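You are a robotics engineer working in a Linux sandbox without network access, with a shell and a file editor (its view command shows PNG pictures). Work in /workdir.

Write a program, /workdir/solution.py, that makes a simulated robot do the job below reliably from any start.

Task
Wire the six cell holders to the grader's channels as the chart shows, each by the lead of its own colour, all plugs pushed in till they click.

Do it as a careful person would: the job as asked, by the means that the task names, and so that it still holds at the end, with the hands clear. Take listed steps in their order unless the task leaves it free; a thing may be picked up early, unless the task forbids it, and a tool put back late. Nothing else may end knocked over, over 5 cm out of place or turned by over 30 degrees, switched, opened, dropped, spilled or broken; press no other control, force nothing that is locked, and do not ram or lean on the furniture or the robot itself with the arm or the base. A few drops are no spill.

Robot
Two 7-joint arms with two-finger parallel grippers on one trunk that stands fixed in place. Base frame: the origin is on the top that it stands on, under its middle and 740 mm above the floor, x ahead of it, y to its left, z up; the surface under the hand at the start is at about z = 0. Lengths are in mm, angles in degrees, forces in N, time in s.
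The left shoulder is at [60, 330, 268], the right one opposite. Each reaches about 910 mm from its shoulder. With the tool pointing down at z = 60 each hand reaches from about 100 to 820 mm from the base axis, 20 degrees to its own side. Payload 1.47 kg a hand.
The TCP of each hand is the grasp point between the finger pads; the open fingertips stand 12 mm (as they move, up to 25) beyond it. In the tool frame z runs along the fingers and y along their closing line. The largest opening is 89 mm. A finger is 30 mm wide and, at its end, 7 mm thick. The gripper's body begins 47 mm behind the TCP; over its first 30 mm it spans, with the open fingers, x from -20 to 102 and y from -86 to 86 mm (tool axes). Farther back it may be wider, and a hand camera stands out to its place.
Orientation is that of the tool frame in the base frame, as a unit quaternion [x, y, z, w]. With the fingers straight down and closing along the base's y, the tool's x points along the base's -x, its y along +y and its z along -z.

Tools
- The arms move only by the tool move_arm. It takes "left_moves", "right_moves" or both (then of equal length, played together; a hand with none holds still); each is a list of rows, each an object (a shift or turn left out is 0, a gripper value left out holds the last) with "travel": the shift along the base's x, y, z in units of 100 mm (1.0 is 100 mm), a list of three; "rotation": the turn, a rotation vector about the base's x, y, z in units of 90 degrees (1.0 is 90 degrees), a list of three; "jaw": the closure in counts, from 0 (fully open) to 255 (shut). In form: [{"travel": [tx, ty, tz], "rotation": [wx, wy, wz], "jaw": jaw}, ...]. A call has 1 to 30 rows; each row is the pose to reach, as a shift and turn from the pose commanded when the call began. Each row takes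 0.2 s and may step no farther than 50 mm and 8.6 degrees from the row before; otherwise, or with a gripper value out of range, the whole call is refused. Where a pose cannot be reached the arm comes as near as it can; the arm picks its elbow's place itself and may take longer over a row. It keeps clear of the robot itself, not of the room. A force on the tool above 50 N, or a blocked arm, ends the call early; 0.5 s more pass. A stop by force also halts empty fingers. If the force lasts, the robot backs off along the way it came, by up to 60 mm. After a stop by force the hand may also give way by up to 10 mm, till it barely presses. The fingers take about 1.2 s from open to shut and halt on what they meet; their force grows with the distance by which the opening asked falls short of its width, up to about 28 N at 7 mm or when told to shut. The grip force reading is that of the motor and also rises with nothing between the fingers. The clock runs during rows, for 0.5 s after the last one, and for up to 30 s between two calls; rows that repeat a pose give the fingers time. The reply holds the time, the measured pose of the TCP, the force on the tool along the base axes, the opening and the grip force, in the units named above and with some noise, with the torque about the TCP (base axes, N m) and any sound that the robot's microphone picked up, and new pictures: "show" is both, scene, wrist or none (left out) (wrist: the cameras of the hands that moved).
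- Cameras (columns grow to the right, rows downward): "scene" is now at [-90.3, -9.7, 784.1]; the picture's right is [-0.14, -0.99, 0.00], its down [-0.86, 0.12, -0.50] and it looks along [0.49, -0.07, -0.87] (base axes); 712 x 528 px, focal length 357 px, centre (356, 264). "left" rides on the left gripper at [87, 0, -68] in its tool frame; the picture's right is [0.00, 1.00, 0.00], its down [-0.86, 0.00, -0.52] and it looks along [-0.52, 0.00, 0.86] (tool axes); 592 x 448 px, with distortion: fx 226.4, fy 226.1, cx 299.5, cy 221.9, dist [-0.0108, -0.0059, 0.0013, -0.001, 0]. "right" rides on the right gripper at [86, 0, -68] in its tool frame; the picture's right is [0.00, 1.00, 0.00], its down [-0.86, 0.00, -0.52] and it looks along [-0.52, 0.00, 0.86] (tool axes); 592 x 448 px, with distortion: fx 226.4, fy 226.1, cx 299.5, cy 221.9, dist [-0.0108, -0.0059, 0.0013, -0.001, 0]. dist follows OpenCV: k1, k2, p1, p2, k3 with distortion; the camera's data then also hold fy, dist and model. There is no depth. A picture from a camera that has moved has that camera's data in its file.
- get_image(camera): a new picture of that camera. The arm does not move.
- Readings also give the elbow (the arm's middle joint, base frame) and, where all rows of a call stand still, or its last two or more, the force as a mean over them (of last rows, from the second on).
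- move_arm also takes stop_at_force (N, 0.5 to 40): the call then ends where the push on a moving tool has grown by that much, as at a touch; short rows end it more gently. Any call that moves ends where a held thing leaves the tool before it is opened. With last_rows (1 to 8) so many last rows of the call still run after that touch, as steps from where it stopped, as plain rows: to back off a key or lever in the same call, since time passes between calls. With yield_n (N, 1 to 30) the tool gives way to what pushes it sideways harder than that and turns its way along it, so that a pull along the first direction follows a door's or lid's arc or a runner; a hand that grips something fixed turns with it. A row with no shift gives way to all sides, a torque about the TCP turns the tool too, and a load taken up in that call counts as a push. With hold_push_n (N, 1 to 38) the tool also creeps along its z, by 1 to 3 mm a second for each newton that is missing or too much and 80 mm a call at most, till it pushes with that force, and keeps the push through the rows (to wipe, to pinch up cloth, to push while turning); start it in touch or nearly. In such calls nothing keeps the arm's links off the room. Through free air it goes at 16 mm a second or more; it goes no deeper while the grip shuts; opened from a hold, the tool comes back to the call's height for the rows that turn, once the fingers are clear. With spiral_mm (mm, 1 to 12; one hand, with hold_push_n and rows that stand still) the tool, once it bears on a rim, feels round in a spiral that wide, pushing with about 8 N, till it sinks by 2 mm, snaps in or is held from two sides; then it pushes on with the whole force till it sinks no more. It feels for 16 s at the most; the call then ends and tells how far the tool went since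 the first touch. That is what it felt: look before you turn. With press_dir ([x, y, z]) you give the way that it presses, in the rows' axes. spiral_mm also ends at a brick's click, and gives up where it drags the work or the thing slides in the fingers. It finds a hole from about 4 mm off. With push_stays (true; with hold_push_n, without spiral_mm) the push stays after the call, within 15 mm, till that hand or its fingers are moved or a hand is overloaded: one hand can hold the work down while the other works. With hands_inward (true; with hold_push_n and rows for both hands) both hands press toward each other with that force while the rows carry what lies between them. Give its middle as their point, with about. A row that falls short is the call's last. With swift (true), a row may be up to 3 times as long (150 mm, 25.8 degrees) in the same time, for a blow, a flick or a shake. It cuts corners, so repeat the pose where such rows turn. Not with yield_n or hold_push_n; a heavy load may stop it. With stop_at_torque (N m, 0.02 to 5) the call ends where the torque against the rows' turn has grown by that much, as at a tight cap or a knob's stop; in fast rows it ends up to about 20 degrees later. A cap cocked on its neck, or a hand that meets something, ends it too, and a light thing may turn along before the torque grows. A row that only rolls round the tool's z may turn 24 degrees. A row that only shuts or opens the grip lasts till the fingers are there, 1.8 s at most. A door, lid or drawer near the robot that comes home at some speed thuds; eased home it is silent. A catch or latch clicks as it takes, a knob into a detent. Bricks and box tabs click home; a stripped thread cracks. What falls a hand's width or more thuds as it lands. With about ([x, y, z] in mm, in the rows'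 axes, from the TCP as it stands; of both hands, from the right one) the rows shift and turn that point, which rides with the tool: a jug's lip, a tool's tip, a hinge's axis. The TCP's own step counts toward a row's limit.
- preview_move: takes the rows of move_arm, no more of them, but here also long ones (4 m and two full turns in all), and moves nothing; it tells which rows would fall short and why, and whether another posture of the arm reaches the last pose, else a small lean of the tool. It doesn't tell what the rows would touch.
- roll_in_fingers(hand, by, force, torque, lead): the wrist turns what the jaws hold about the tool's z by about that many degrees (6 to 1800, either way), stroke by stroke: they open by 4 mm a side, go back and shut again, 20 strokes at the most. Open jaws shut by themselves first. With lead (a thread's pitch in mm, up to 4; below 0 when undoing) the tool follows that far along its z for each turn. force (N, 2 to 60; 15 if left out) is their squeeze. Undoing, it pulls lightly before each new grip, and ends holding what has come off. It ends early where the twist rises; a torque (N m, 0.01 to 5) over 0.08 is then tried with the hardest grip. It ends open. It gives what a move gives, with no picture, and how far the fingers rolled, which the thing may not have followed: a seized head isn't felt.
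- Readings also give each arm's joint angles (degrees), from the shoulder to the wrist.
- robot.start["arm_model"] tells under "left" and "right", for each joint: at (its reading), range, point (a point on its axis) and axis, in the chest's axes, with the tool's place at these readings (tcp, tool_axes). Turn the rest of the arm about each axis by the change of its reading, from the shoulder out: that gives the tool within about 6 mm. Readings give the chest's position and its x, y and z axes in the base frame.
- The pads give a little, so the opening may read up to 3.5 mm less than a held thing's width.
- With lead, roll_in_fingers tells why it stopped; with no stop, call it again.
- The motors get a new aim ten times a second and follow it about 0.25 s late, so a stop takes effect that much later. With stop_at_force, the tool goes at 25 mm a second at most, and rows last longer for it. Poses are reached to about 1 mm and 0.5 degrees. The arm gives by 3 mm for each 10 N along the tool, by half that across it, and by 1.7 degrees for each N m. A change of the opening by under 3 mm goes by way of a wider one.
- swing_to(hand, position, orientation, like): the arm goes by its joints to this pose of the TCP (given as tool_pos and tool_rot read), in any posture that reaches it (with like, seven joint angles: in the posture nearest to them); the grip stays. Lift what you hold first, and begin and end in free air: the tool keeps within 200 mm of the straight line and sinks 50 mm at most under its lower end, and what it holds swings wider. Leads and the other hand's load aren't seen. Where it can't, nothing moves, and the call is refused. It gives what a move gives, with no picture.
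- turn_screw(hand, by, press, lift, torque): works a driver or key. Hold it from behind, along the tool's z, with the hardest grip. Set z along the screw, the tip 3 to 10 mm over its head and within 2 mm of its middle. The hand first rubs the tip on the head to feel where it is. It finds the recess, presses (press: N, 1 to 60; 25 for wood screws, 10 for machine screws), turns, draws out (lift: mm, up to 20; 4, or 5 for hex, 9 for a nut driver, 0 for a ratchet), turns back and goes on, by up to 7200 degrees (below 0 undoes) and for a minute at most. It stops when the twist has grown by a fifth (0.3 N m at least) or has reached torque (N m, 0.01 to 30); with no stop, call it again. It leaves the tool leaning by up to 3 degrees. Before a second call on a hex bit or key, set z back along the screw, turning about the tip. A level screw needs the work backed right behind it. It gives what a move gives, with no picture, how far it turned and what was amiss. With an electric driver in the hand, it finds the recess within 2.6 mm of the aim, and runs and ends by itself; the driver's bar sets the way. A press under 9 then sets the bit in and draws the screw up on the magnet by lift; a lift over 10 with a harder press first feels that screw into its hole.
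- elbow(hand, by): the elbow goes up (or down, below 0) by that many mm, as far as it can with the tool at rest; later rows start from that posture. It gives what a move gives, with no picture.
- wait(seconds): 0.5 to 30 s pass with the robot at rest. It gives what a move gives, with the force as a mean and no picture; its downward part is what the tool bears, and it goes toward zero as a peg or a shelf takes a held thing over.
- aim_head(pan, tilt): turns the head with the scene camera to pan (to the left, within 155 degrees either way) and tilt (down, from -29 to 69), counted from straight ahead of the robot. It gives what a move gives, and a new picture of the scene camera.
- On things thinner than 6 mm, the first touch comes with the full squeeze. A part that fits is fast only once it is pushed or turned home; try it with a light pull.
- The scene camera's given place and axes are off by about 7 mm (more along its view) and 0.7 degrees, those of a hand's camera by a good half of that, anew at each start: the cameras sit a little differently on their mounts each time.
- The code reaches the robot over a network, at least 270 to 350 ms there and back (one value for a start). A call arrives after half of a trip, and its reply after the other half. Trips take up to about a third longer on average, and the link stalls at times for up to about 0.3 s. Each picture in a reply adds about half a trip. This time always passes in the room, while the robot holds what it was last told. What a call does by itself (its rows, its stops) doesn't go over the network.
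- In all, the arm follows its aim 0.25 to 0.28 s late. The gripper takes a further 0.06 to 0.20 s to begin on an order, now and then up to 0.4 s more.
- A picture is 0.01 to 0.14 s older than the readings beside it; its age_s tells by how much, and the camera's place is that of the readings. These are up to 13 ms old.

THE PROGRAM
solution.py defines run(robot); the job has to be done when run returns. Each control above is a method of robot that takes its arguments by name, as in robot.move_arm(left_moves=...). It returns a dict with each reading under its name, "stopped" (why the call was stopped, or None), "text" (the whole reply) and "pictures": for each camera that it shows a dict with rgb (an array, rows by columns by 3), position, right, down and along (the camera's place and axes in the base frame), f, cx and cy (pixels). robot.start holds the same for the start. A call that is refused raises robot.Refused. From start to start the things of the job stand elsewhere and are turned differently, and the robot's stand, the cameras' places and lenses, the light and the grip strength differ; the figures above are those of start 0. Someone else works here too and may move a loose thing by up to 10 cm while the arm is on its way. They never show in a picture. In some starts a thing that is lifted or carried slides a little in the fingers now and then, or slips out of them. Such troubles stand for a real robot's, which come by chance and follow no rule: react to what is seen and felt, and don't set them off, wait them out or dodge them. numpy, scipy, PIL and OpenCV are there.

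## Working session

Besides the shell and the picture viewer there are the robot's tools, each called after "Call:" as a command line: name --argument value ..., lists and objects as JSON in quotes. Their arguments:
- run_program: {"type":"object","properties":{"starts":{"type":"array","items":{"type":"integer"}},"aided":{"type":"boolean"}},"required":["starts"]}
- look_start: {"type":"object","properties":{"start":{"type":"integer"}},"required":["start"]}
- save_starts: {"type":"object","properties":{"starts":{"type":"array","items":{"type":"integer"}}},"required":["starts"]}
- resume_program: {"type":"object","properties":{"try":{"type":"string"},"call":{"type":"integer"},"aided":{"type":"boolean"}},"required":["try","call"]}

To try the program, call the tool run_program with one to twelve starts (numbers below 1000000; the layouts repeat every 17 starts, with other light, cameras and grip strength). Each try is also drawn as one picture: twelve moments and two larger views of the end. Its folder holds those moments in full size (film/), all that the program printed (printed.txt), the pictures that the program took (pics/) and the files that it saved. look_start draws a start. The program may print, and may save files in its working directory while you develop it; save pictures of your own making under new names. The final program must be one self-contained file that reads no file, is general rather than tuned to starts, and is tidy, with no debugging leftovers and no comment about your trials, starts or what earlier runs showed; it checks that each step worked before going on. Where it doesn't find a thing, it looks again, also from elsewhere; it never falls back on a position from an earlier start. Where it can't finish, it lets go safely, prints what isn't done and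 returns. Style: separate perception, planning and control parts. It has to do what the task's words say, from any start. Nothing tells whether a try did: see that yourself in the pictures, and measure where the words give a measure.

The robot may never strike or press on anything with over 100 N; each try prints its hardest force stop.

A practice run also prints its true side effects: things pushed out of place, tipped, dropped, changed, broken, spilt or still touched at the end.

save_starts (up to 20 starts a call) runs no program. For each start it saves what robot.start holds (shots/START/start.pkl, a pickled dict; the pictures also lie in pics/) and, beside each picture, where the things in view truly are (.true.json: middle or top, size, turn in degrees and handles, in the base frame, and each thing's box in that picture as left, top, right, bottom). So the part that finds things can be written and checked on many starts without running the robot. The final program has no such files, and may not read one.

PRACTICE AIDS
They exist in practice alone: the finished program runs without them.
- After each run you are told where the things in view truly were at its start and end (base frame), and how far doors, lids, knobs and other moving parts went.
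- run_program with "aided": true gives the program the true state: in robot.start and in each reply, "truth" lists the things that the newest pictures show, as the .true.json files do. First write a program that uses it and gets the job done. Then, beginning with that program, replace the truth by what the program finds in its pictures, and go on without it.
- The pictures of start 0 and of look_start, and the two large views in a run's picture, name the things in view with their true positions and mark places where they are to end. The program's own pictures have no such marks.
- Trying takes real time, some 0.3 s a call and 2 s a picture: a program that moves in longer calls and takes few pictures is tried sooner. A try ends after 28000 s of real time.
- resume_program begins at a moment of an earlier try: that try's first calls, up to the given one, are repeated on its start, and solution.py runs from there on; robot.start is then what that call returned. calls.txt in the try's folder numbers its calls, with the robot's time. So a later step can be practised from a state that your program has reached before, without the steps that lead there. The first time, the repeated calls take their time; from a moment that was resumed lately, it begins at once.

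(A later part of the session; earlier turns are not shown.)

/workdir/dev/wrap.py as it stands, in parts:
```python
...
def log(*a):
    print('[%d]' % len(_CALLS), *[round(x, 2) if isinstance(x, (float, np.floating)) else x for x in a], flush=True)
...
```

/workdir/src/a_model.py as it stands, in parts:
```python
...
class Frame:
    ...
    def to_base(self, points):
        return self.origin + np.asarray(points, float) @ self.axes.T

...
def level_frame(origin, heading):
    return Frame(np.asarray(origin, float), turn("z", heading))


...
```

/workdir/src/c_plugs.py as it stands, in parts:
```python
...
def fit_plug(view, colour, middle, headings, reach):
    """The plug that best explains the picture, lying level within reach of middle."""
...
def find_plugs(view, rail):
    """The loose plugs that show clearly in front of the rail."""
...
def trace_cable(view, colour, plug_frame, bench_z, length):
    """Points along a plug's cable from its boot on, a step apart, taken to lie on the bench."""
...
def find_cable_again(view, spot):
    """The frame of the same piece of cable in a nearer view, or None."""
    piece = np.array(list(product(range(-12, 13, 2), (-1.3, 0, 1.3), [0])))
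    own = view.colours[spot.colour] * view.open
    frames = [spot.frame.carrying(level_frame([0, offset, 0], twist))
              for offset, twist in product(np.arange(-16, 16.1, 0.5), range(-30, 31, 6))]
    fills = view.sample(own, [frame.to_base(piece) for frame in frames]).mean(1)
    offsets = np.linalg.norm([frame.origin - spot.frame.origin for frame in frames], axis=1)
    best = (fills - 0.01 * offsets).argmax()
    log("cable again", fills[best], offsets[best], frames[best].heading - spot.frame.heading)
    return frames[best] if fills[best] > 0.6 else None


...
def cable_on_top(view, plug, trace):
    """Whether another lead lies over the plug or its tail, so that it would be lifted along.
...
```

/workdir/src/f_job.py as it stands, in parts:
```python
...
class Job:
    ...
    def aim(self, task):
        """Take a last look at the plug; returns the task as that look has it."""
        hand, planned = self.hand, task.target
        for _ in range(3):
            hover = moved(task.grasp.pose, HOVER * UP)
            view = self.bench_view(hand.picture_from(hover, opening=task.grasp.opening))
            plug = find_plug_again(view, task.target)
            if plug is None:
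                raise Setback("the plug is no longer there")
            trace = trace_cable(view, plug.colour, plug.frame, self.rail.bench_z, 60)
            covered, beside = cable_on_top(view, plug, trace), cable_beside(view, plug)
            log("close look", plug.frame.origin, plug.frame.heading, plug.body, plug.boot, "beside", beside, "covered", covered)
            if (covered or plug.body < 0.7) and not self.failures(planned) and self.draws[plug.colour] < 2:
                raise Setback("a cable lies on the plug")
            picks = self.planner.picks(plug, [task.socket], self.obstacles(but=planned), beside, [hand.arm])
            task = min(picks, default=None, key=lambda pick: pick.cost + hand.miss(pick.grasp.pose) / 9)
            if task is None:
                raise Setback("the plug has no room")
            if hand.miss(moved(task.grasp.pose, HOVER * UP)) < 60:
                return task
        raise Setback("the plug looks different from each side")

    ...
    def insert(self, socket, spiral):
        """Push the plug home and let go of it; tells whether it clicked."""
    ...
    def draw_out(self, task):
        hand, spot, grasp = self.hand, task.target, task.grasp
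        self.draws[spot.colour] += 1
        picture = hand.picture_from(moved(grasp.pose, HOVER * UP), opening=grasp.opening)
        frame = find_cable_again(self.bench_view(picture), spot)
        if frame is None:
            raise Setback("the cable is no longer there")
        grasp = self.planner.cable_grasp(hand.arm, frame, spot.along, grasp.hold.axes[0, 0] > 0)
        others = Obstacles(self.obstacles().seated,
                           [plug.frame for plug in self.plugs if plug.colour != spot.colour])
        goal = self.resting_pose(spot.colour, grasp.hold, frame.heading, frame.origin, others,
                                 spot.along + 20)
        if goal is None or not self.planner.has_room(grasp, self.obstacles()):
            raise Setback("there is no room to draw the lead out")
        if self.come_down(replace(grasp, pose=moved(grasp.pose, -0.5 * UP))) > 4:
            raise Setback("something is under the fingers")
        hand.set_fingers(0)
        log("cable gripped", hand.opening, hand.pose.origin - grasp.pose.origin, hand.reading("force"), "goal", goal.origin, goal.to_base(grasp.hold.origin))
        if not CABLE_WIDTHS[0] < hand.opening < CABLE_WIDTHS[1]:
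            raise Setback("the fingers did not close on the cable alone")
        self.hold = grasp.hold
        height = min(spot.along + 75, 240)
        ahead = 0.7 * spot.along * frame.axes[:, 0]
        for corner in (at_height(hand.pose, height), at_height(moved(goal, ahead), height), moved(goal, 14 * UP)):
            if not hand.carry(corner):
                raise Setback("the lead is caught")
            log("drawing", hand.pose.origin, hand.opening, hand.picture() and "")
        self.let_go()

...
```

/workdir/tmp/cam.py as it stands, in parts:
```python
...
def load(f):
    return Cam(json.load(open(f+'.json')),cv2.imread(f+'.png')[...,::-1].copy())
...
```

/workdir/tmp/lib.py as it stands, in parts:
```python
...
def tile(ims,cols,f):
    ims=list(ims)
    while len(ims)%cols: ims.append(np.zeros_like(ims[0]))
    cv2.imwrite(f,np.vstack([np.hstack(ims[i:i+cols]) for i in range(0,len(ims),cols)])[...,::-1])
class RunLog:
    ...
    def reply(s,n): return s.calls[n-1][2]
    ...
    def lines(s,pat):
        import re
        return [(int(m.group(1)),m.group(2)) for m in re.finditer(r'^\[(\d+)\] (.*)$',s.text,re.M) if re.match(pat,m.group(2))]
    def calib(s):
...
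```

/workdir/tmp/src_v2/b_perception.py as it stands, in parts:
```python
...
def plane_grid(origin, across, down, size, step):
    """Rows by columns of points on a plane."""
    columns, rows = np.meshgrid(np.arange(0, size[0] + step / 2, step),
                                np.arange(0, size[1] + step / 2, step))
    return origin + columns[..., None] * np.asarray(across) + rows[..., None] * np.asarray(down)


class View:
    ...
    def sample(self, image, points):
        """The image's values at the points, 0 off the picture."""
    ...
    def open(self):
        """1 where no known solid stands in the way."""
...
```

View /workdir/tmp/a.png

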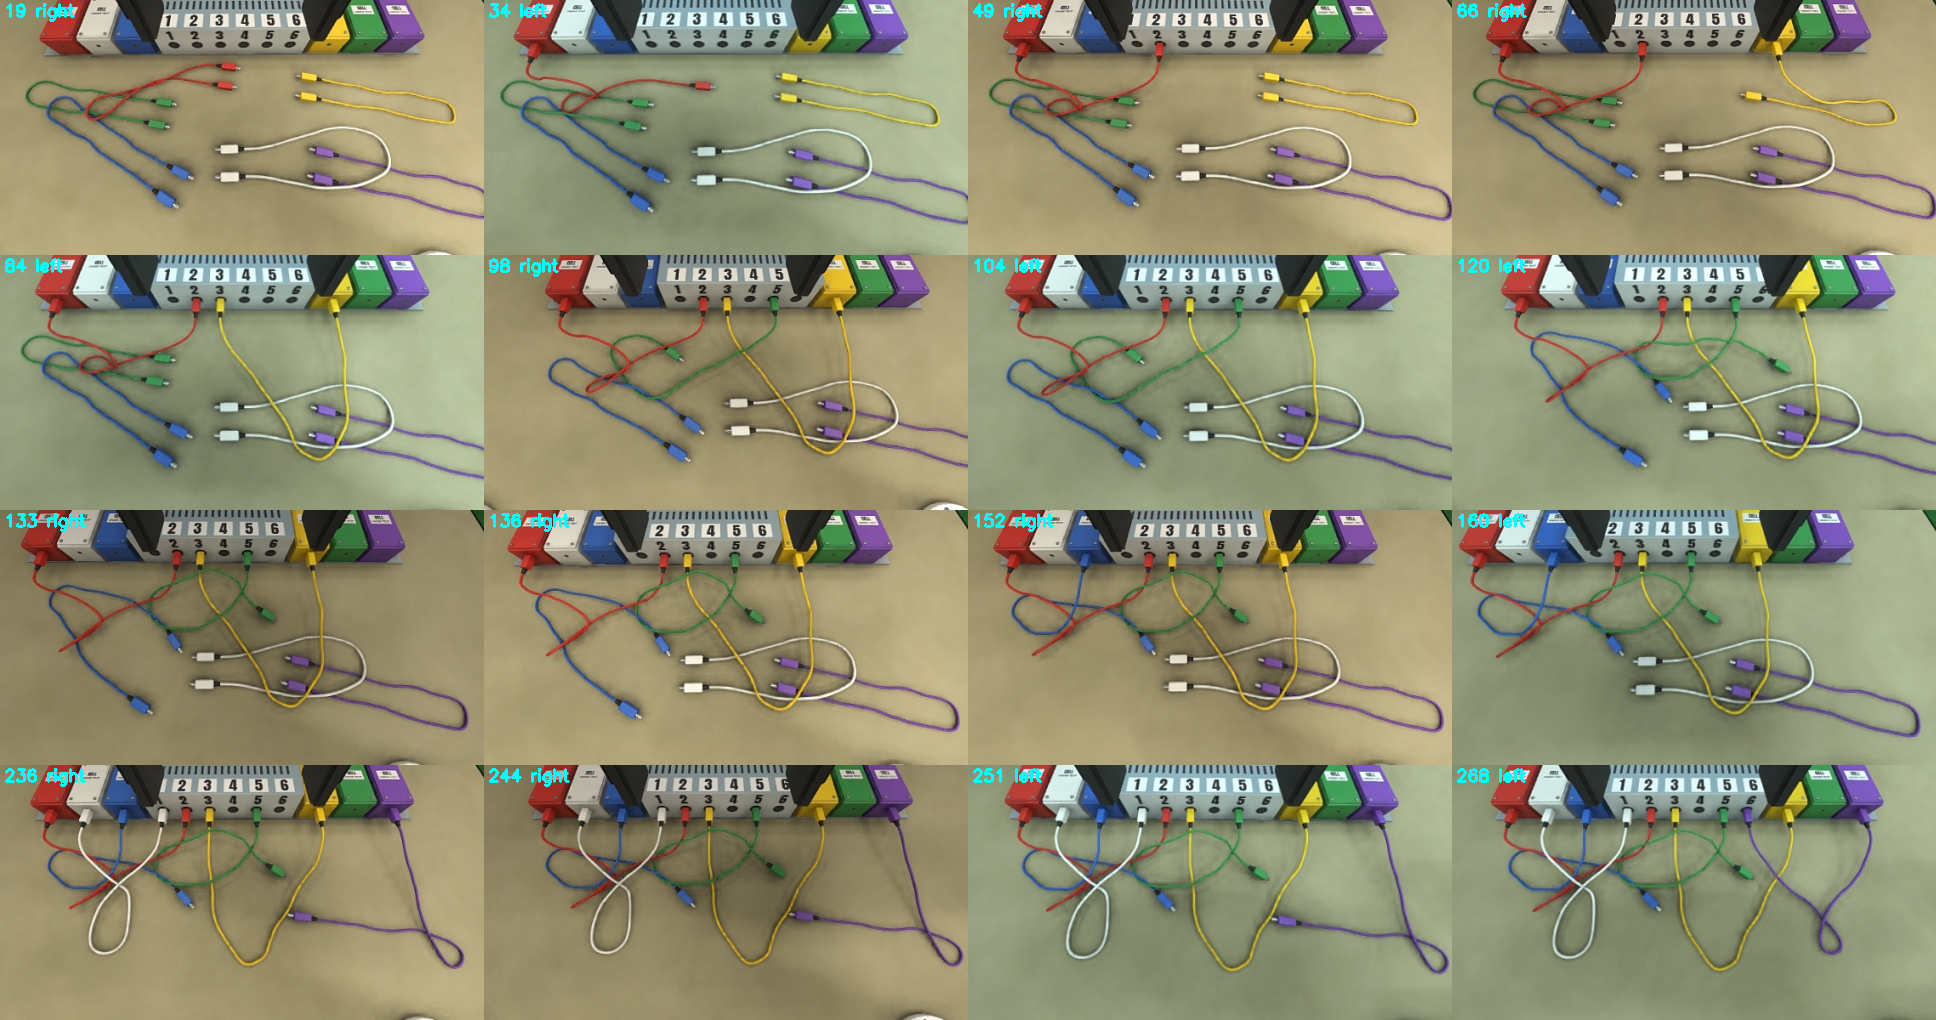

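View /workdir/tmp/b.png

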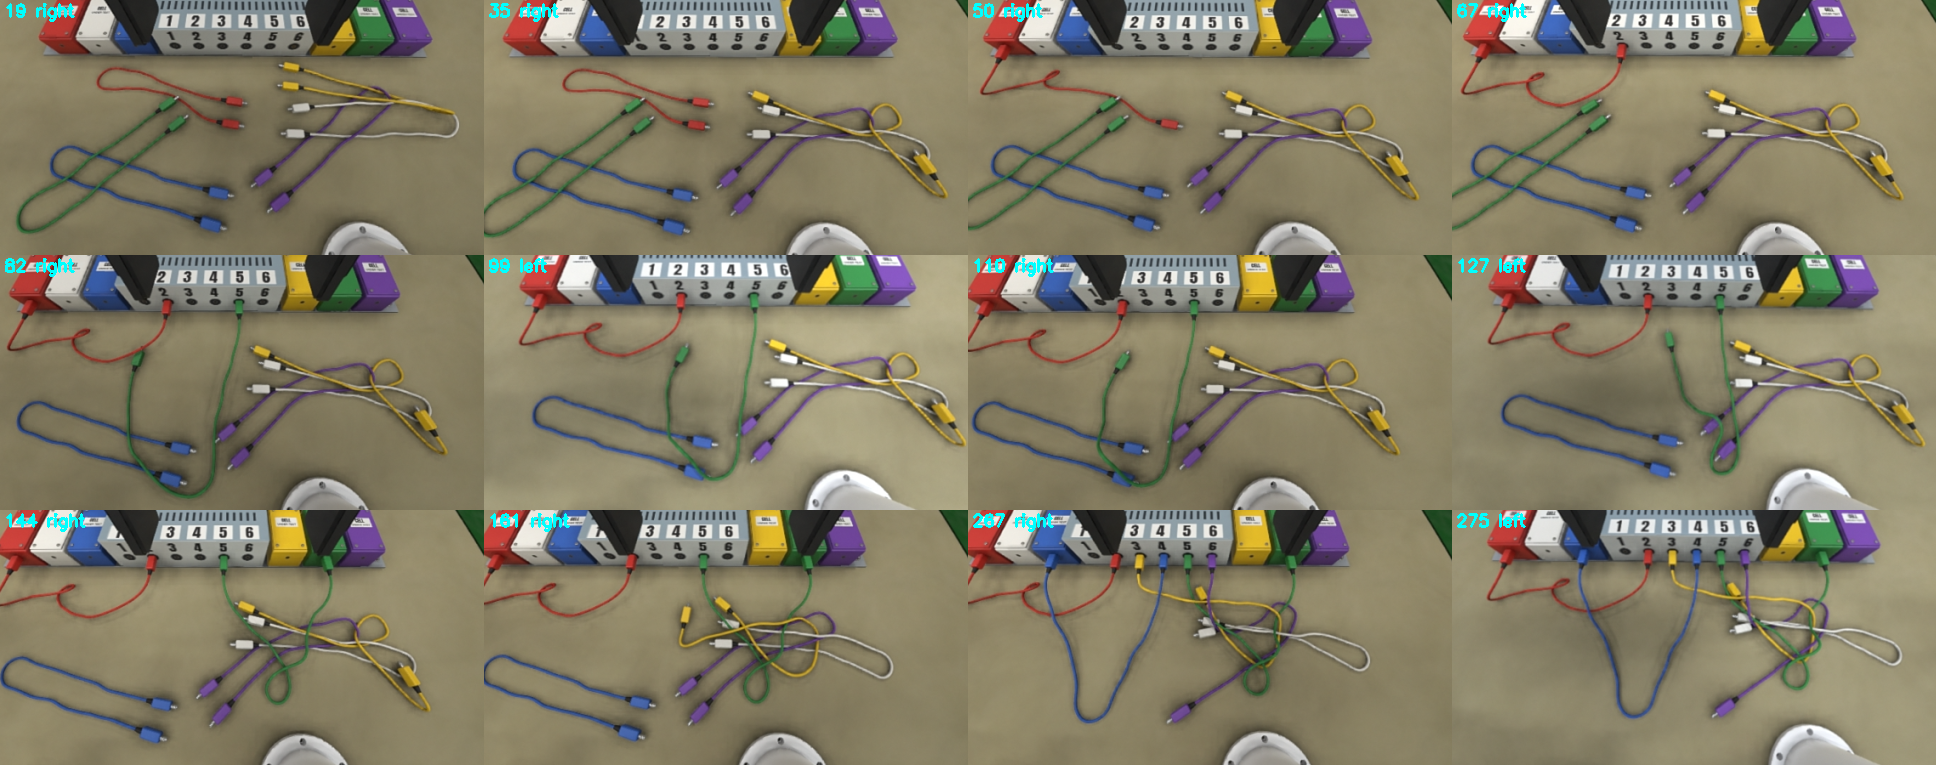

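```bash
cd /workdir && python -c "import mujoco; print(mujoco.__version__)"; nproc; free -g | head -2
```

```text
3.10.0
2
               total        used        free      shared  buff/cache   available
Mem:               3           0           3           0           0           3
```

```bash
cd /workdir && cat tmp/calls.py | head -20; python - <<'E'
import pickle,numpy as np
np.set_printoptions(precision=2,suppress=True,linewidth=200)
s,c=pickle.load(open('runs/015_start8/log.pkl','rb'))
for side in ('left','right'):
    m=s['arm_model'][side]
    for k,v in m.items(): print(side,k,np.array(v).round(2).tolist())
for i in range(17):
    s=pickle.load(open('shots/%d/start.pkl'%i,'rb'))
    print(i,np.round(s['left_joint angles']),np.round(s['right_joint angles']),np.round(s['chest position']))
E
J=1 T=330 python tmp/calls.py runs/015_start8 264 269; J=1 T=300 python tmp/calls.py runs/015_start1 251 253;  J=1 T=300 python tmp/calls.py runs/015_start1 300 302
```

```text
# calls.py RUN from to
exec(open('/workdir/tmp/lib.py').read())
L=RunLog(sys.argv[1]); a,b=int(sys.argv[2]),int(sys.argv[3])
for n in range(a,min(b,len(L.calls))+1):
    name,kw,r=L.calls[n-1]
    side='left' if 'left_moves' in kw else 'right' if 'right_moves' in kw else None
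    if side is None: print(n,name,kw); continue
    rows=kw[side+'_moves']; p=L.pose(n,side)
    print(n,side[0],'t%.0f'%r['clock'],len(rows),'rows last',np.array(rows[-1].get('travel',[0,0,0]))*100,np.array(rows[-1].get('rotation',[0,0,0]))*90,rows[-1].get('jaw'),{k:v for k,v in kw.items() if 'moves' not in k and k not in('press_dir',) and v!='none'},'->',p.origin,Arm(side,level_frame([60,330*SIDES[side],268],0)).angles(p),'w',r[side+'_width'],'F',r[side+'_force'],r.get('heard') or '',(r['stopped'] or '')[:int(os.environ.get('W',60))], np.array(r[side+'_joint angles']).round().astype(int) if os.environ.get('J') else '')
    if os.environ.get('T'): print('    ',r['text'][:int(os.environ['T'])])
left at [39.2, -16.8, -14.84, 121.85, -4.41, 74.47, -153.86]
left range [[-175.0, 175.0], [-116.0, 118.0], [-175.0, 175.0], [-3.0, 181.0], [-175.0, 175.0], [-95.0, 178.0], [-175.0, 175.0]]
left point [[60.0, 330.0, 0.0], [60.0, 330.0, 0.0], [-5.6, 383.5, 280.5], [40.5, 363.3, 295.2], [357.9, 214.0, 278.0], [357.9, 214.0, 278.0], [426.1, 180.5, 180.9]]
left axis [[0.0, 0.0, -1.0], [0.63, 0.77, 0.0], [0.22, -0.18, -0.96], [0.42, 0.9, -0.07], [-0.86, 0.42, 0.27], [0.44, 0.9, 0.0], [0.0, 0.0, 1.0]]
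264 l t771 1 rows last [0 0 0] [0 0 0] 189 {} -> [ 205.5 -302.3   25.3] [103.2  -0.   -0.3] w 22.4 F [0.9, 0.0, 2.0]   [ 62  51  22  79 -21  54  12]
     clock: 771.4
left_tool_pos: [205.5, -302.3, 25.3]
left_tool_rot: [0.784, -0.621, 0.002, -0.002]
left_force: [0.9, 0.0, 2.0]
left_mean force: [0.86, 0.51, 1.68]
left_ft_torque: [0.01, -0.02, -0.02]
left_width: 22.4
left_finger_force: 0.0
left_joint angles: [61.6, 51.2, 21.9, 78.6, -21.3, 54.2, 11.9]
left_elbow: [167.2, 93.9, 413.
265 l t773 4 rows last [  0.    0.  104.7] [ 0. -0. -0.] None {} -> [ 204.9 -301.2   78.7] [103.2  -0.   -0.2] w 22.4 F [0.3, -0.3, -0.3]   [ 61  46  23  78 -20  60  11]
     clock: 772.9
left_tool_pos: [204.9, -301.2, 78.7]
left_tool_rot: [0.784, -0.621, 0.001, -0.001]
left_force: [0.3, -0.3, -0.3]
left_ft_torque: [0.01, -0.01, 0.05]
left_width: 22.4
left_finger_force: 0.0
left_joint angles: [61.0, 46.3, 23.3, 77.9, -19.6, 59.7, 11.0]
left_elbow: [162.2, 105.1, 437.1]
left hand out of reach, approac
266 l t774 2 rows last [ 0.   0.  51.3] [-0. -0. -0.] None {} -> [ 204.8 -301.2   78.4] [103.2  -0.   -0.2] w 22.4 F [-1.0, 0.0, -0.1]   [ 61  46  23  78 -20  60  11]
     clock: 773.9
left_tool_pos: [204.8, -301.2, 78.4]
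left_tool_rot: [0.784, -0.621, 0.001, -0.001]
left_force: [-1.0, 0.0, -0.1]
left_ft_torque: [-0.04, 0.02, 0.0]
left_width: 22.4
left_finger_force: 0.0
left_joint angles: [61.0, 46.4, 23.2, 77.9, -19.6, 59.7, 11.0]
left_elbow: [162.2, 105.1, 437.1]
left hand out of reach, approach
267 l t775 1 rows last [0. 0. 0.] [-0. -0. -6.] None {} -> [ 204.6 -301.3   78.6] [97.5 -0.  -0.2] w 22.4 F [-0.1, -0.8, 0.7]   [ 60  47  24  78 -20  60   6]
     clock: 775.2
left_tool_pos: [204.6, -301.3, 78.6]
left_tool_rot: [0.752, -0.659, 0.001, -0.001]
left_force: [-0.1, -0.8, 0.7]
left_ft_torque: [-0.01, 0.02, 0.0]
left_width: 22.4
left_finger_force: 0.1
left_joint angles: [60.3, 46.6, 24.3, 77.9, -20.5, 59.8, 5.7]
left_elbow: [164.1, 106.7, 433.6]
right_tool_pos: [289.7, -469.7, 3
268 elbow {'hand': 'left', 'by': -30}
269 l t778 2 rows last [ 0.  0. 51.] [-0.  0. -0.] None {} -> [ 205.4 -301.8   88.6] [97.4 -0.1 -0.2] w 22.4 F [0.8, 0.1, 0.2]   [ 47  53  46  76 -39  67  14]
     clock: 777.8
left_tool_pos: [205.4, -301.8, 88.6]
left_tool_rot: [0.751, -0.66, 0.002, -0.001]
left_force: [0.8, 0.1, 0.2]
left_ft_torque: [0.01, 0.03, -0.02]
left_width: 22.4
left_finger_force: 0.0
left_joint angles: [47.3, 53.2, 46.2, 76.0, -39.2, 66.9, 14.4]
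left_elbow: [206.3, 114.8, 412.7]
left hand out of reach, approached
251 l t766 19 rows last [-119.6 -129.4 -177.4] [  5.8  -4.9 101.8] 175 {'show': 'wrist'} -> [ 254.6 -218.4  185.6] [53.8 -3.6  0. ] w 28.0 F [-0.9, -0.3, -0.6]   [ 32  29  46  95 -20  63 -44]
     clock: 765.8
left_tool_pos: [254.6, -218.4, 185.6]
left_tool_rot: [-0.452, 0.891, -0.014, -0.028]
left_force: [-0.9, -0.3, -0.6]
left_ft_torque: [-0.01, -0.02, -0.03]
left_width: 28.0
left_finger_force: 0.1
left_joint angles: [32.0, 29.1, 45.9, 95.3, -19.9, 62.7, -43.5]
left_elbow: [188.2, 207.4, 50
252 l t767 11 rows last [ -56.7  -61.4 -109.3] [ 3.6 -0.8 48.2] 175 {'show': 'wrist'} -> [ 254.3 -218.3  185.6] [53.9 -3.6  0. ] w 28.0 F [-0.7, 0.5, 0.3]   [ 32  29  46  95 -20  63 -43]
     clock: 767.0
left_tool_pos: [254.3, -218.3, 185.6]
left_tool_rot: [-0.453, 0.891, -0.014, -0.028]
left_force: [-0.7, 0.5, 0.3]
left_ft_torque: [-0.03, -0.03, 0.02]
left_width: 28.0
left_finger_force: 0.0
left_joint angles: [32.0, 29.1, 45.9, 95.3, -19.9, 62.7, -43.4]
left_elbow: [188.2, 207.4, 505.3
253 l t769 1 rows last [0. 0. 0.] [-0.  0.  6.] None {} -> [ 254.  -218.1  185.5] [60.  -3.6 -0. ] w 28.0 F [-0.4, 0.9, 0.1]   [ 33  28  45  96 -19  62 -38]
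     clock: 769.0
left_tool_pos: [254.0, -218.1, 185.5]
left_tool_rot: [-0.5, 0.866, -0.016, -0.027]
left_force: [-0.4, 0.9, 0.1]
left_ft_torque: [0.02, -0.01, 0.02]
left_width: 28.0
left_finger_force: 0.1
left_joint angles: [32.8, 28.4, 44.8, 95.7, -19.3, 62.1, -37.6]
left_elbow: [182.5, 205.3, 508.4]
r
300 r t914 16 rows last [ -44.7 -124.   -66.8] [  -3.6   -2.7 -107.5] 175 {} -> [ 272.5 -307.7  183.6] [-107.5   -3.3   -0.2] w 27.5 F [1.3, 0.9, 0.8]   [-106   94  132  161  -50  103  -14]
     clock: 914.4
left_tool_pos: [289.4, 469.3, 321.7]
left_tool_rot: [-0.499, 0.866, -0.001, 0.0]
left_force: [0.5, -0.2, -0.3]
left_ft_torque: [0.02, -0.01, -0.01]
left_width: 88.8
left_finger_force: 0.0
left_joint angles: [-110.7, 85.8, 142.8, 129.6, -46.9, 124.3, -85.1]
left_elbow: [-12.1, 611.7, 331
301 r t918 16 rows last [ -36.6 -101.3 -107.3] [ -1.9   3.1 -87.5] 175 {'show': 'wrist'} -> [ 235.5 -410.2  128.9] [-194.8   -0.1   -0. ] w 27.5 F [-0.3, 0.1, -0.4]   [-146   93  125  170  -56   99   40]
     clock: 918.1
left_tool_pos: [289.4, 469.4, 321.7]
left_tool_rot: [-0.499, 0.866, -0.001, 0.0]
left_force: [-0.7, -0.5, 0.2]
left_ft_torque: [0.02, 0.01, -0.01]
left_width: 88.8
left_finger_force: 0.2
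left_joint angles: [-110.6, 85.8, 142.8, 129.6, -46.9, 124.3, -85.1]
left_elbow: [-12.1, 611.7, 331.
302 r t920 4 rows last [  0.4   1.2 -52.6] [ 0.   0.1 -0.2] 175 {'show': 'wrist'} -> [ 236.5 -409.4  127.4] [-195.2   -0.1   -0. ] w 27.5 F [-0.3, 0.0, -0.4]   [-146   93  124  170  -57   98   41]
     clock: 919.6
left_tool_pos: [289.4, 469.4, 321.7]
left_tool_rot: [-0.499, 0.866, -0.001, 0.0]
left_force: [-0.6, 0.3, -0.9]
left_ft_torque: [0.01, 0.0, 0.02]
left_width: 88.8
left_finger_force: 0.1
left_joint angles: [-110.7, 85.8, 142.8, 129.6, -46.9, 124.3, -85.0]
left_elbow: [-12.1, 611.7, 331.6]Traceback (most recent call last):
  File "<stdin>", line 6, in <module>
numpy._core._exceptions._UFuncOutputCastingError: Cannot cast ufunc 'multiply' output from dtype('float64') to dtype('bool') with casting rule 'same_kind'
```

```bash
cd /workdir && python - <<'E'
import pickle,numpy as np,re,glob,collections
np.set_printoptions(precision=2,suppress=True,linewidth=200)
s,c=pickle.load(open('runs/015_start8/log.pkl','rb'))
for side in ('left','right'):
    m=s['arm_model'][side]
    for k,v in m.items():
        if side=='right' or k not in('at','range','point','axis'): print(side,k,v)
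for i in range(17):
    s=pickle.load(open('shots/%d/start.pkl'%i,'rb'))
    print(i,np.round(s['left_joint angles']),np.round(s['right_joint angles']),np.round(s['chest position']))
for f in sorted(glob.glob('runs/015*/log.pkl')):
    s,c=pickle.load(open(f,'rb')); last=None
    for n,(name,kw,r) in enumerate(c,1):
        t=[l for l in r['text'].split('\n') if not re.match(r'(left|right)_|clock|chest|head',l) and ('reach' in l or 'block' in l or 'short' in l)]
        if t:
            side='left' if 'left_moves' in kw else 'right'
            key=t[0][:60]
            if last!=key or n-ln>6: print(f[9:15],n,r[side+'_tool_pos'],np.round(r[side+'_joint angles']).astype(int),t[0][:260])
            last,ln=key,n
E
```

```text
left slides [False, False, False, False, False, False, False]
left tcp [426.1, 180.5, 31.2]
left tool_axes [[-1.0, 0.0002, 0.0001], [0.0002, 1.0, 0.0], [-0.0001, 0.0, -1.0]]
right at [62.51, -35.92, -24.49, 122.09, -14.08, 91.27, -138.03]
right range [[-175.0, 175.0], [-116.0, 118.0], [-175.0, 175.0], [-3.0, 181.0], [-175.0, 175.0], [-95.0, 178.0], [-175.0, 175.0]]
right point [[60.0, -330.0, 0.0], [60.0, -330.0, 0.0], [-19.3, -482.5, 237.3], [17.8, -458.2, 265.3], [283.9, -244.5, 348.1], [283.9, -244.5, 348.1], [340.4, -193.7, 251.1]]
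right axis [[0.0, 0.0, 1.0], [-0.8871, 0.4616, 0.0], [-0.2708, -0.5205, 0.8098], [-0.6524, 0.7178, 0.2432], [0.7436, 0.6683, 0.0221], [-0.6684, 0.7438, 0.0], [0.0, 0.0, -1.0]]
right slides [False, False, False, False, False, False, False]
right tcp [340.4, -193.7, 101.3]
right tool_axes [[-1.0, 0.0003, 0.0], [0.0003, 1.0, 0.0], [0.0, 0.0, -1.0]]
0 [  62.  -31.  -24.  125.  -12.   83. -138.] [  65.  -28.  -25.  115.  -12.   91. -138.] [ -0.   0. 268.]
1 [  45.  -15.    3.  107.    1.   88. -132.] [  88.  -48.  -51.  118.  -36.   97. -136.] [ -0.   0. 268.]
2 [  60.  -24.  -22.  115.   -9.   88. -139.] [  54.  -20.  -16.  112.   -6.   88. -141.] [  0.   0. 268.]
3 [  62.  -29.  -24.  120.  -12.   87. -138.] [  85.  -20.  -51.  118.  -16.   75. -141.] [ -0.  -0. 268.]
4 [  29.   10.   12.   86.   -2.   85. -139.] [  71.  -56.  -38.  130.  -31.   98. -138.] [ -0.  -0. 268.]
5 [  61.  -32.  -23.  121.  -12.   89. -139.] [  58.  -29.  -22.  123.  -10.   84. -140.] [ -0.   0. 268.]
6 [  61.  -32.  -24.  121.  -12.   88. -139.] [  62.  -26.  -24.  125.  -11.   80. -138.] [ -0.   0. 268.]
7 [  38.  -17.    9.  110.    3.   88. -134.] [-62. -27.  36. 115.  15.  87. 150.] [  0.  -0. 268.]
8 [  39.  -17.  -15.  122.   -4.   74. -154.] [  62.  -36.  -24.  122.  -14.   91. -138.] [ -0.  -0. 268.]
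9 [  72.  -23.  -49.  118.  -17.   78. -151.] [  64.  -30.  -25.  117.  -12.   91. -138.] [  0.   0. 268.]
10 [  60.  -44.  -41.  127.  -27.   89. -152.] [  46.  -16.   -8.  117.   -2.   79. -142.] [  0.   0. 268.]
11 [  39.  -16.  -14.  124.   -4.   71. -154.] [  65.  -29.  -25.  119.  -12.   88. -138.] [ -0.   0. 268.]
12 [  40.  -16.  -15.  120.   -4.   76. -154.] [  82.  -24.  -50.  121.  -19.   76. -140.] [ -0.  -0. 268.]
13 [  61.  -30.  -23.  120.  -11.   87. -139.] [  80.  -33.  -48.  126.  -24.   78. -138.] [  0.  -0. 268.]
14 [  40.  -12.  -13.  121.   -3.   71. -152.] [  65.  -43.  -25.  123.  -17.   97. -136.] [ -0.   0. 268.]
15 [  61.  -33.  -24.  124.  -13.   87. -138.] [  59.  -26.  -22.  121.  -10.   84. -139.] [ -0.   0. 268.]
16 [  61.  -28.  -22.  116.  -10.   90. -139.] [  62.  -28.  -24.  127.  -12.   79. -138.] [ -0.   0. 268.]
start1 251 [254.6, -218.4, 185.6] [ 32  29  46  95 -20  63 -44] left hand out of reach, approached as far as the arm can: row 9 (row 9: the arm would meet the other arm; short by 7.0 mm and 3.0 degrees)
start1 301 [235.5, -410.2, 128.9] [-146   93  125  170  -56   99   40] right hand out of reach, approached as far as the arm can: row 14 (row 14: the arm would meet the robot's body; short by 25.0 mm and 0.0 degrees)
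start1 306 [270.8, -333.3, 184.7] [-106  102  132  160  -53  112  -15] stopped in row 16 (right hand): the arm was blocked (arm near the robot's body); the commanded pose is now the measured one
start1 309 [234.9, -410.5, 129.6] [-150   87  127  171  -53   93   37] right hand out of reach, approached as far as the arm can: row 14 (row 14: the arm would meet the robot's body; short by 26.0 mm and 0.0 degrees)
start4 187 [197.2, -333.6, 130.2] [ 57  55  41  61 -33  75 -26] left hand out of reach, approached as far as the arm can: row 10 (row 10: the arm would meet the robot's body; short by 7.0 mm and 2.0 degrees)
start4 269 [202.1, -268.8, 137.0] [-80 -37 149  86  20  63   6] left hand out of reach, approached as far as the arm can: row 18 (row 18: the arm would meet the other arm; short by 30.0 mm and 3.0 degrees)
start5 238 [245.1, -277.7, 81.1] [-150   52  158  181  -23   51  132] right hand out of reach, approached as far as the arm can: row 21 (row 21: the arm would meet the robot's body; short by 7.0 mm and 0.0 degrees)
start5 246 [235.8, -303.2, 130.7] [-73 -58 121  68  48  78 -47] left hand out of reach, approached as far as the arm can: row 18 (row 18: the arm would meet the other arm; short by 7.0 mm and 0.0 degrees)
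start6 184 [241.6, -418.5, 110.3] [-174   61  141  175  -38   65   87] right hand out of reach, approached as far as the arm can: row 6 (row 6: the arm would meet the robot's body; short by 7.0 mm and 0.0 degrees)
start8 265 [204.9, -301.2, 78.7] [ 61  46  23  78 -20  60  11] left hand out of reach, approached as far as the arm can: row 3 (row 3: the arm would meet the other arm; short by 24.0 mm and 0.0 degrees)
```

```bash
cd /workdir && cat > tmp/t32.py <<'E'
import sys; sys.path.insert(0,'tmp')
from lib import *
ims=[]
for s in (0,1,2,4,5,6,8):
    L=RunLog('runs/015_start%d'%s); L.calib()
    ls=L.lines('')
    for i,(n,l) in enumerate(ls):
        if l.startswith('cable again'):
            nxt=[x for _,x in ls[i+1:i+4] if x.startswith(('SETBACK','cable gripped'))][0]
            if 'gripped' in nxt or 'no room' in nxt or 'reach' in nxt: continue
            t=[x for k,x in ls[:i] if x.startswith('task')][-1]
            import re
            v=list(map(float,re.findall(r'-?\d+\.\d*',t)[:4]))
            side,view=L.view(n); fr=level_frame(v[:3],v[3])
            g=fr.to_base(plane_grid([50,50,0],[0,-1,0],[-1,0,0],(100,100),0.4))
            im=view.sample(view.rgb,g).copy()
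            for sgn in (1,-1): cv2.rectangle(im,(int(125+sgn*14/.4),int(125-15/.4)),(int(125+sgn*21/.4),int(125+15/.4)),(0,255,255),1)
            cv2.putText(im,'%d:%d %s %s'%(s,n,t.split()[2],nxt[8:18]),(2,14),0,0.45,(0,0,0),1,cv2.LINE_AA); cv2.putText(im,l[12:],(2,245),0,0.45,(0,0,0),1,cv2.LINE_AA)
            ims.append(im)
tile(ims,7,'tmp/a.png')
E
python tmp/t32.py
```

```text
(no output)
```

View /workdir/tmp/a.png

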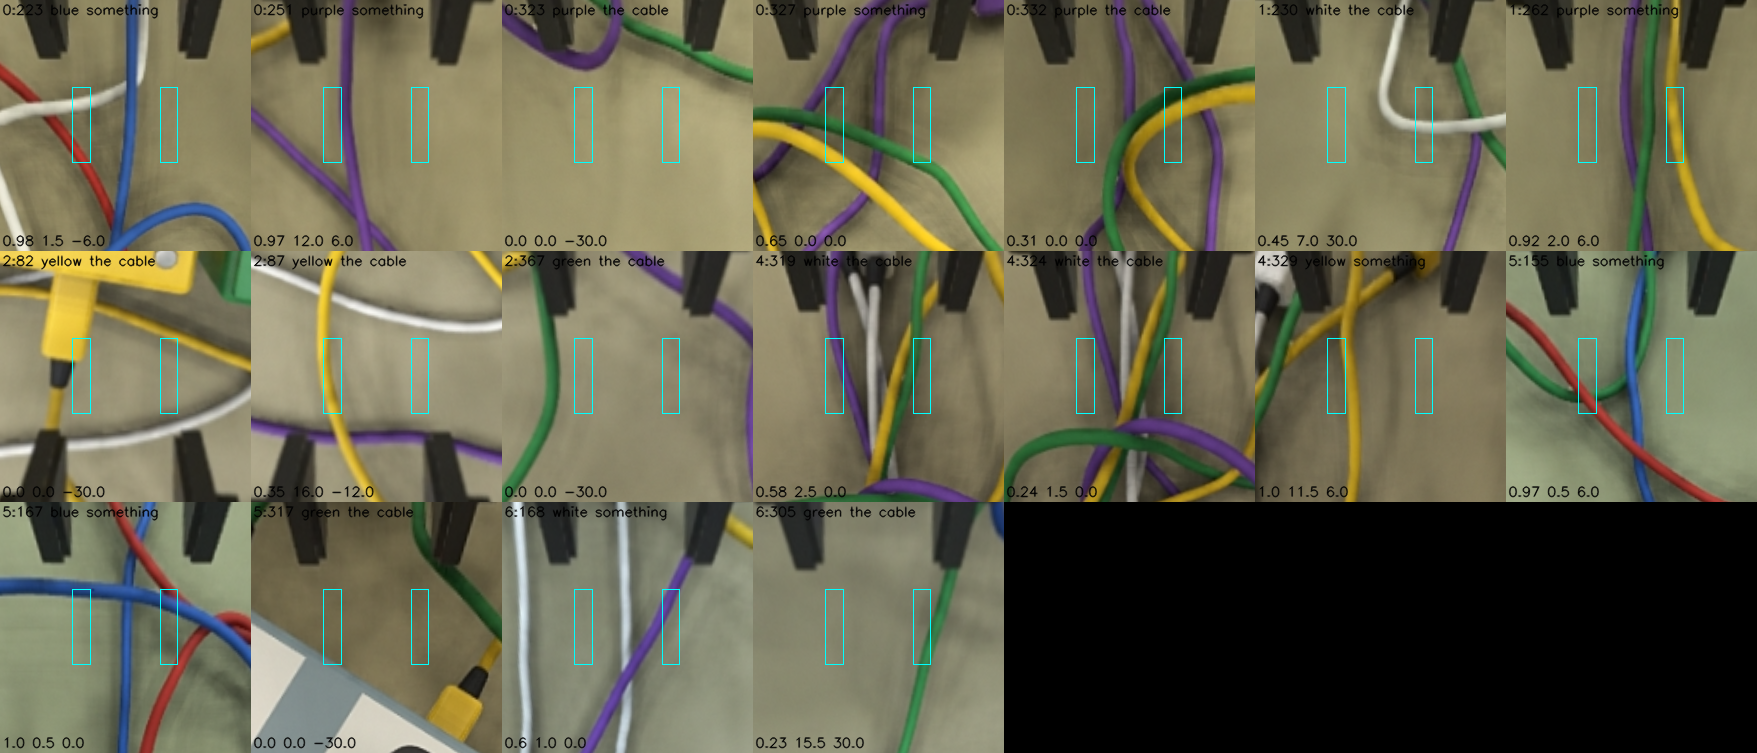

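```bash
cd /workdir && python - <<'E'
import sys; sys.path.insert(0,'tmp')
from lib import *
L=RunLog('runs/015_start1')
for n in [1,2,5,8,9,10,11,12,14,16,17]+[n for n,_ in L.lines('plugs|pushed|gripped')][:16]:
    r=L.reply(n); name,kw,_=L.calls[n-1]; side='left' if 'left_moves' in kw else 'right'
    print(n,side[0],np.round(r[side+'_tool_pos']).astype(int),np.round(r[side+'_joint angles']).astype(int),np.round(r[side+'_elbow']).astype(int))
ims=[]
for s in (2,5,6):
    L=RunLog('runs/015_start%d'%s); L.calib(); ls=L.lines('')
    for i,(n,l) in enumerate(ls):
        if 'plug is no longer' in l:
            t=[x for k,x in ls[:i] if x.startswith('task')][-1]
            import re
            v=list(map(float,re.findall(r'-?\d+\.\d*',t)[:4]))
            side,view=L.view(n); fr=level_frame(v[:3],v[3])
            g=fr.to_base(plane_grid([50,50,0],[0,-1,0],[-1,0,0],(100,100),0.4))
            im=view.sample(view.rgb,g).copy(); p=fit_plug(view,t.split()[2],fr.origin,np.arange(0,360,15),10)
            cv2.putText(im,'%d:%d %.2f %.2f'%(s,n,p.body,p.boot),(2,14),0,0.45,(0,0,0),1,cv2.LINE_AA); ims.append(im)
for s in (1,6,8):
    L=RunLog('runs/015_start%d'%s); L.calib(); n=L.lines('plugs')[0][0]; side,view=L.view(n)
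    for p in find_plugs(view,L.rail):
        tr=trace_cable(view,p.colour,p.frame,L.rail.bench_z,260)
        if cable_on_top(view,p,tr):
            g=p.frame.to_base(plane_grid([40,50,0],[0,-1,0],[-1,0,0],(100,100),0.4)); im=view.sample(view.rgb,g).copy()
            cv2.putText(im,'%d covered %s'%(s,p.colour),(2,14),0,0.45,(0,0,0),1,cv2.LINE_AA); ims.append(im)
tile(ims,7,'tmp/a.png')
E
```

```text
1 l [290 469 320] [  14  -50  -29  136  -22   90 -125] [-124  403  490]
2 r [ 290 -471  321] [  45  -68  -39  133  -37  105 -104] [ -99 -532  412]
5 l [395 -62  78] [  40   21   11  117   -6   43 -127] [173 228 525]
8 l [385 -33 114] [  34   15   10  117   13   53 -120] [161 250 537]
9 l [394 114  85] [  31    0    4  144   -7   34 -110] [104 302 561]
10 l [393 113 160] [  31  -10    4  140   -5   48 -112] [ 60 326 568]
11 l [290 470 318] [   8  -48  -26  136  -19   89 -129] [-120  379  499]
12 r [ 351 -101  149] [  96  -29  -54  149  -41   50 -109] [ 114 -439  542]
14 r [ 372 -177  100] [ 71 -25 -45 164 -78  32 -83] [  65 -428  548]
16 r [ 384 -170  114] [  97  -13  -75  140   -2   53 -130] [ 117 -374  557]
17 r [ 393 -320   86] [  58  -24  -60  157  -39   38 -118] [  51 -434  544]
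19 r [ 318 -103  253] [  84  -28  -39  132  -12   75 -127] [  81 -433  548]
25 r [ 395 -230   29] [ 29   1 -17 160 -55   8 -10] [ 115 -320  559]
33 r [ 426 -285   60] [ 28   1 -21 147   0  35   7] [ 114 -319  561]
37 r [ 319 -144  251] [  71  -31  -32  136  -11   76 -133] [  49 -444  543]
42 r [ 362 -223   27] [ 44  -2 -25 160  -2  22 -57] [ 107 -318  560]
50 r [424 -83  57] [ 38  13  -4 132   2  38  33] [ 151 -264  544]
54 r [ 317 -137  252] [  58  -27  -20  136   -4   75 -139] [  28 -416  550]
59 r [296  12  29] [ 57  12  -1 140   0  28 -68] [ 125 -239  545]
65 r [ 423 -170   59] [  49    6  -25  142    5   36 -161] [ 128 -284  554]
68 r [ 317 -127  249] [  52  -25  -14  136   -2   74 -140] [  22 -401  555]
74 r [342  11  29] [ 29  17  21 135 -13  30 126] [ 167 -251  534]
81 r [ 423 -354   60] [ 15   0 -18 148  -1  35  -2] [ 116 -333  559]
85 r [ 318 -143  252] [  61  -28  -24  136   -7   76 -137] [  34 -426  548]
101 r [ 317 -162  251] [  58  -30  -23  138   -7   76 -140] [  20 -431  546]
106 l [374 -21  27] [ 36  21  12 128  -9  32 -74] [176 234 526]
114 l [424 213  57] [ 11   4   6 144   2  35  15] [130 310 557]
```

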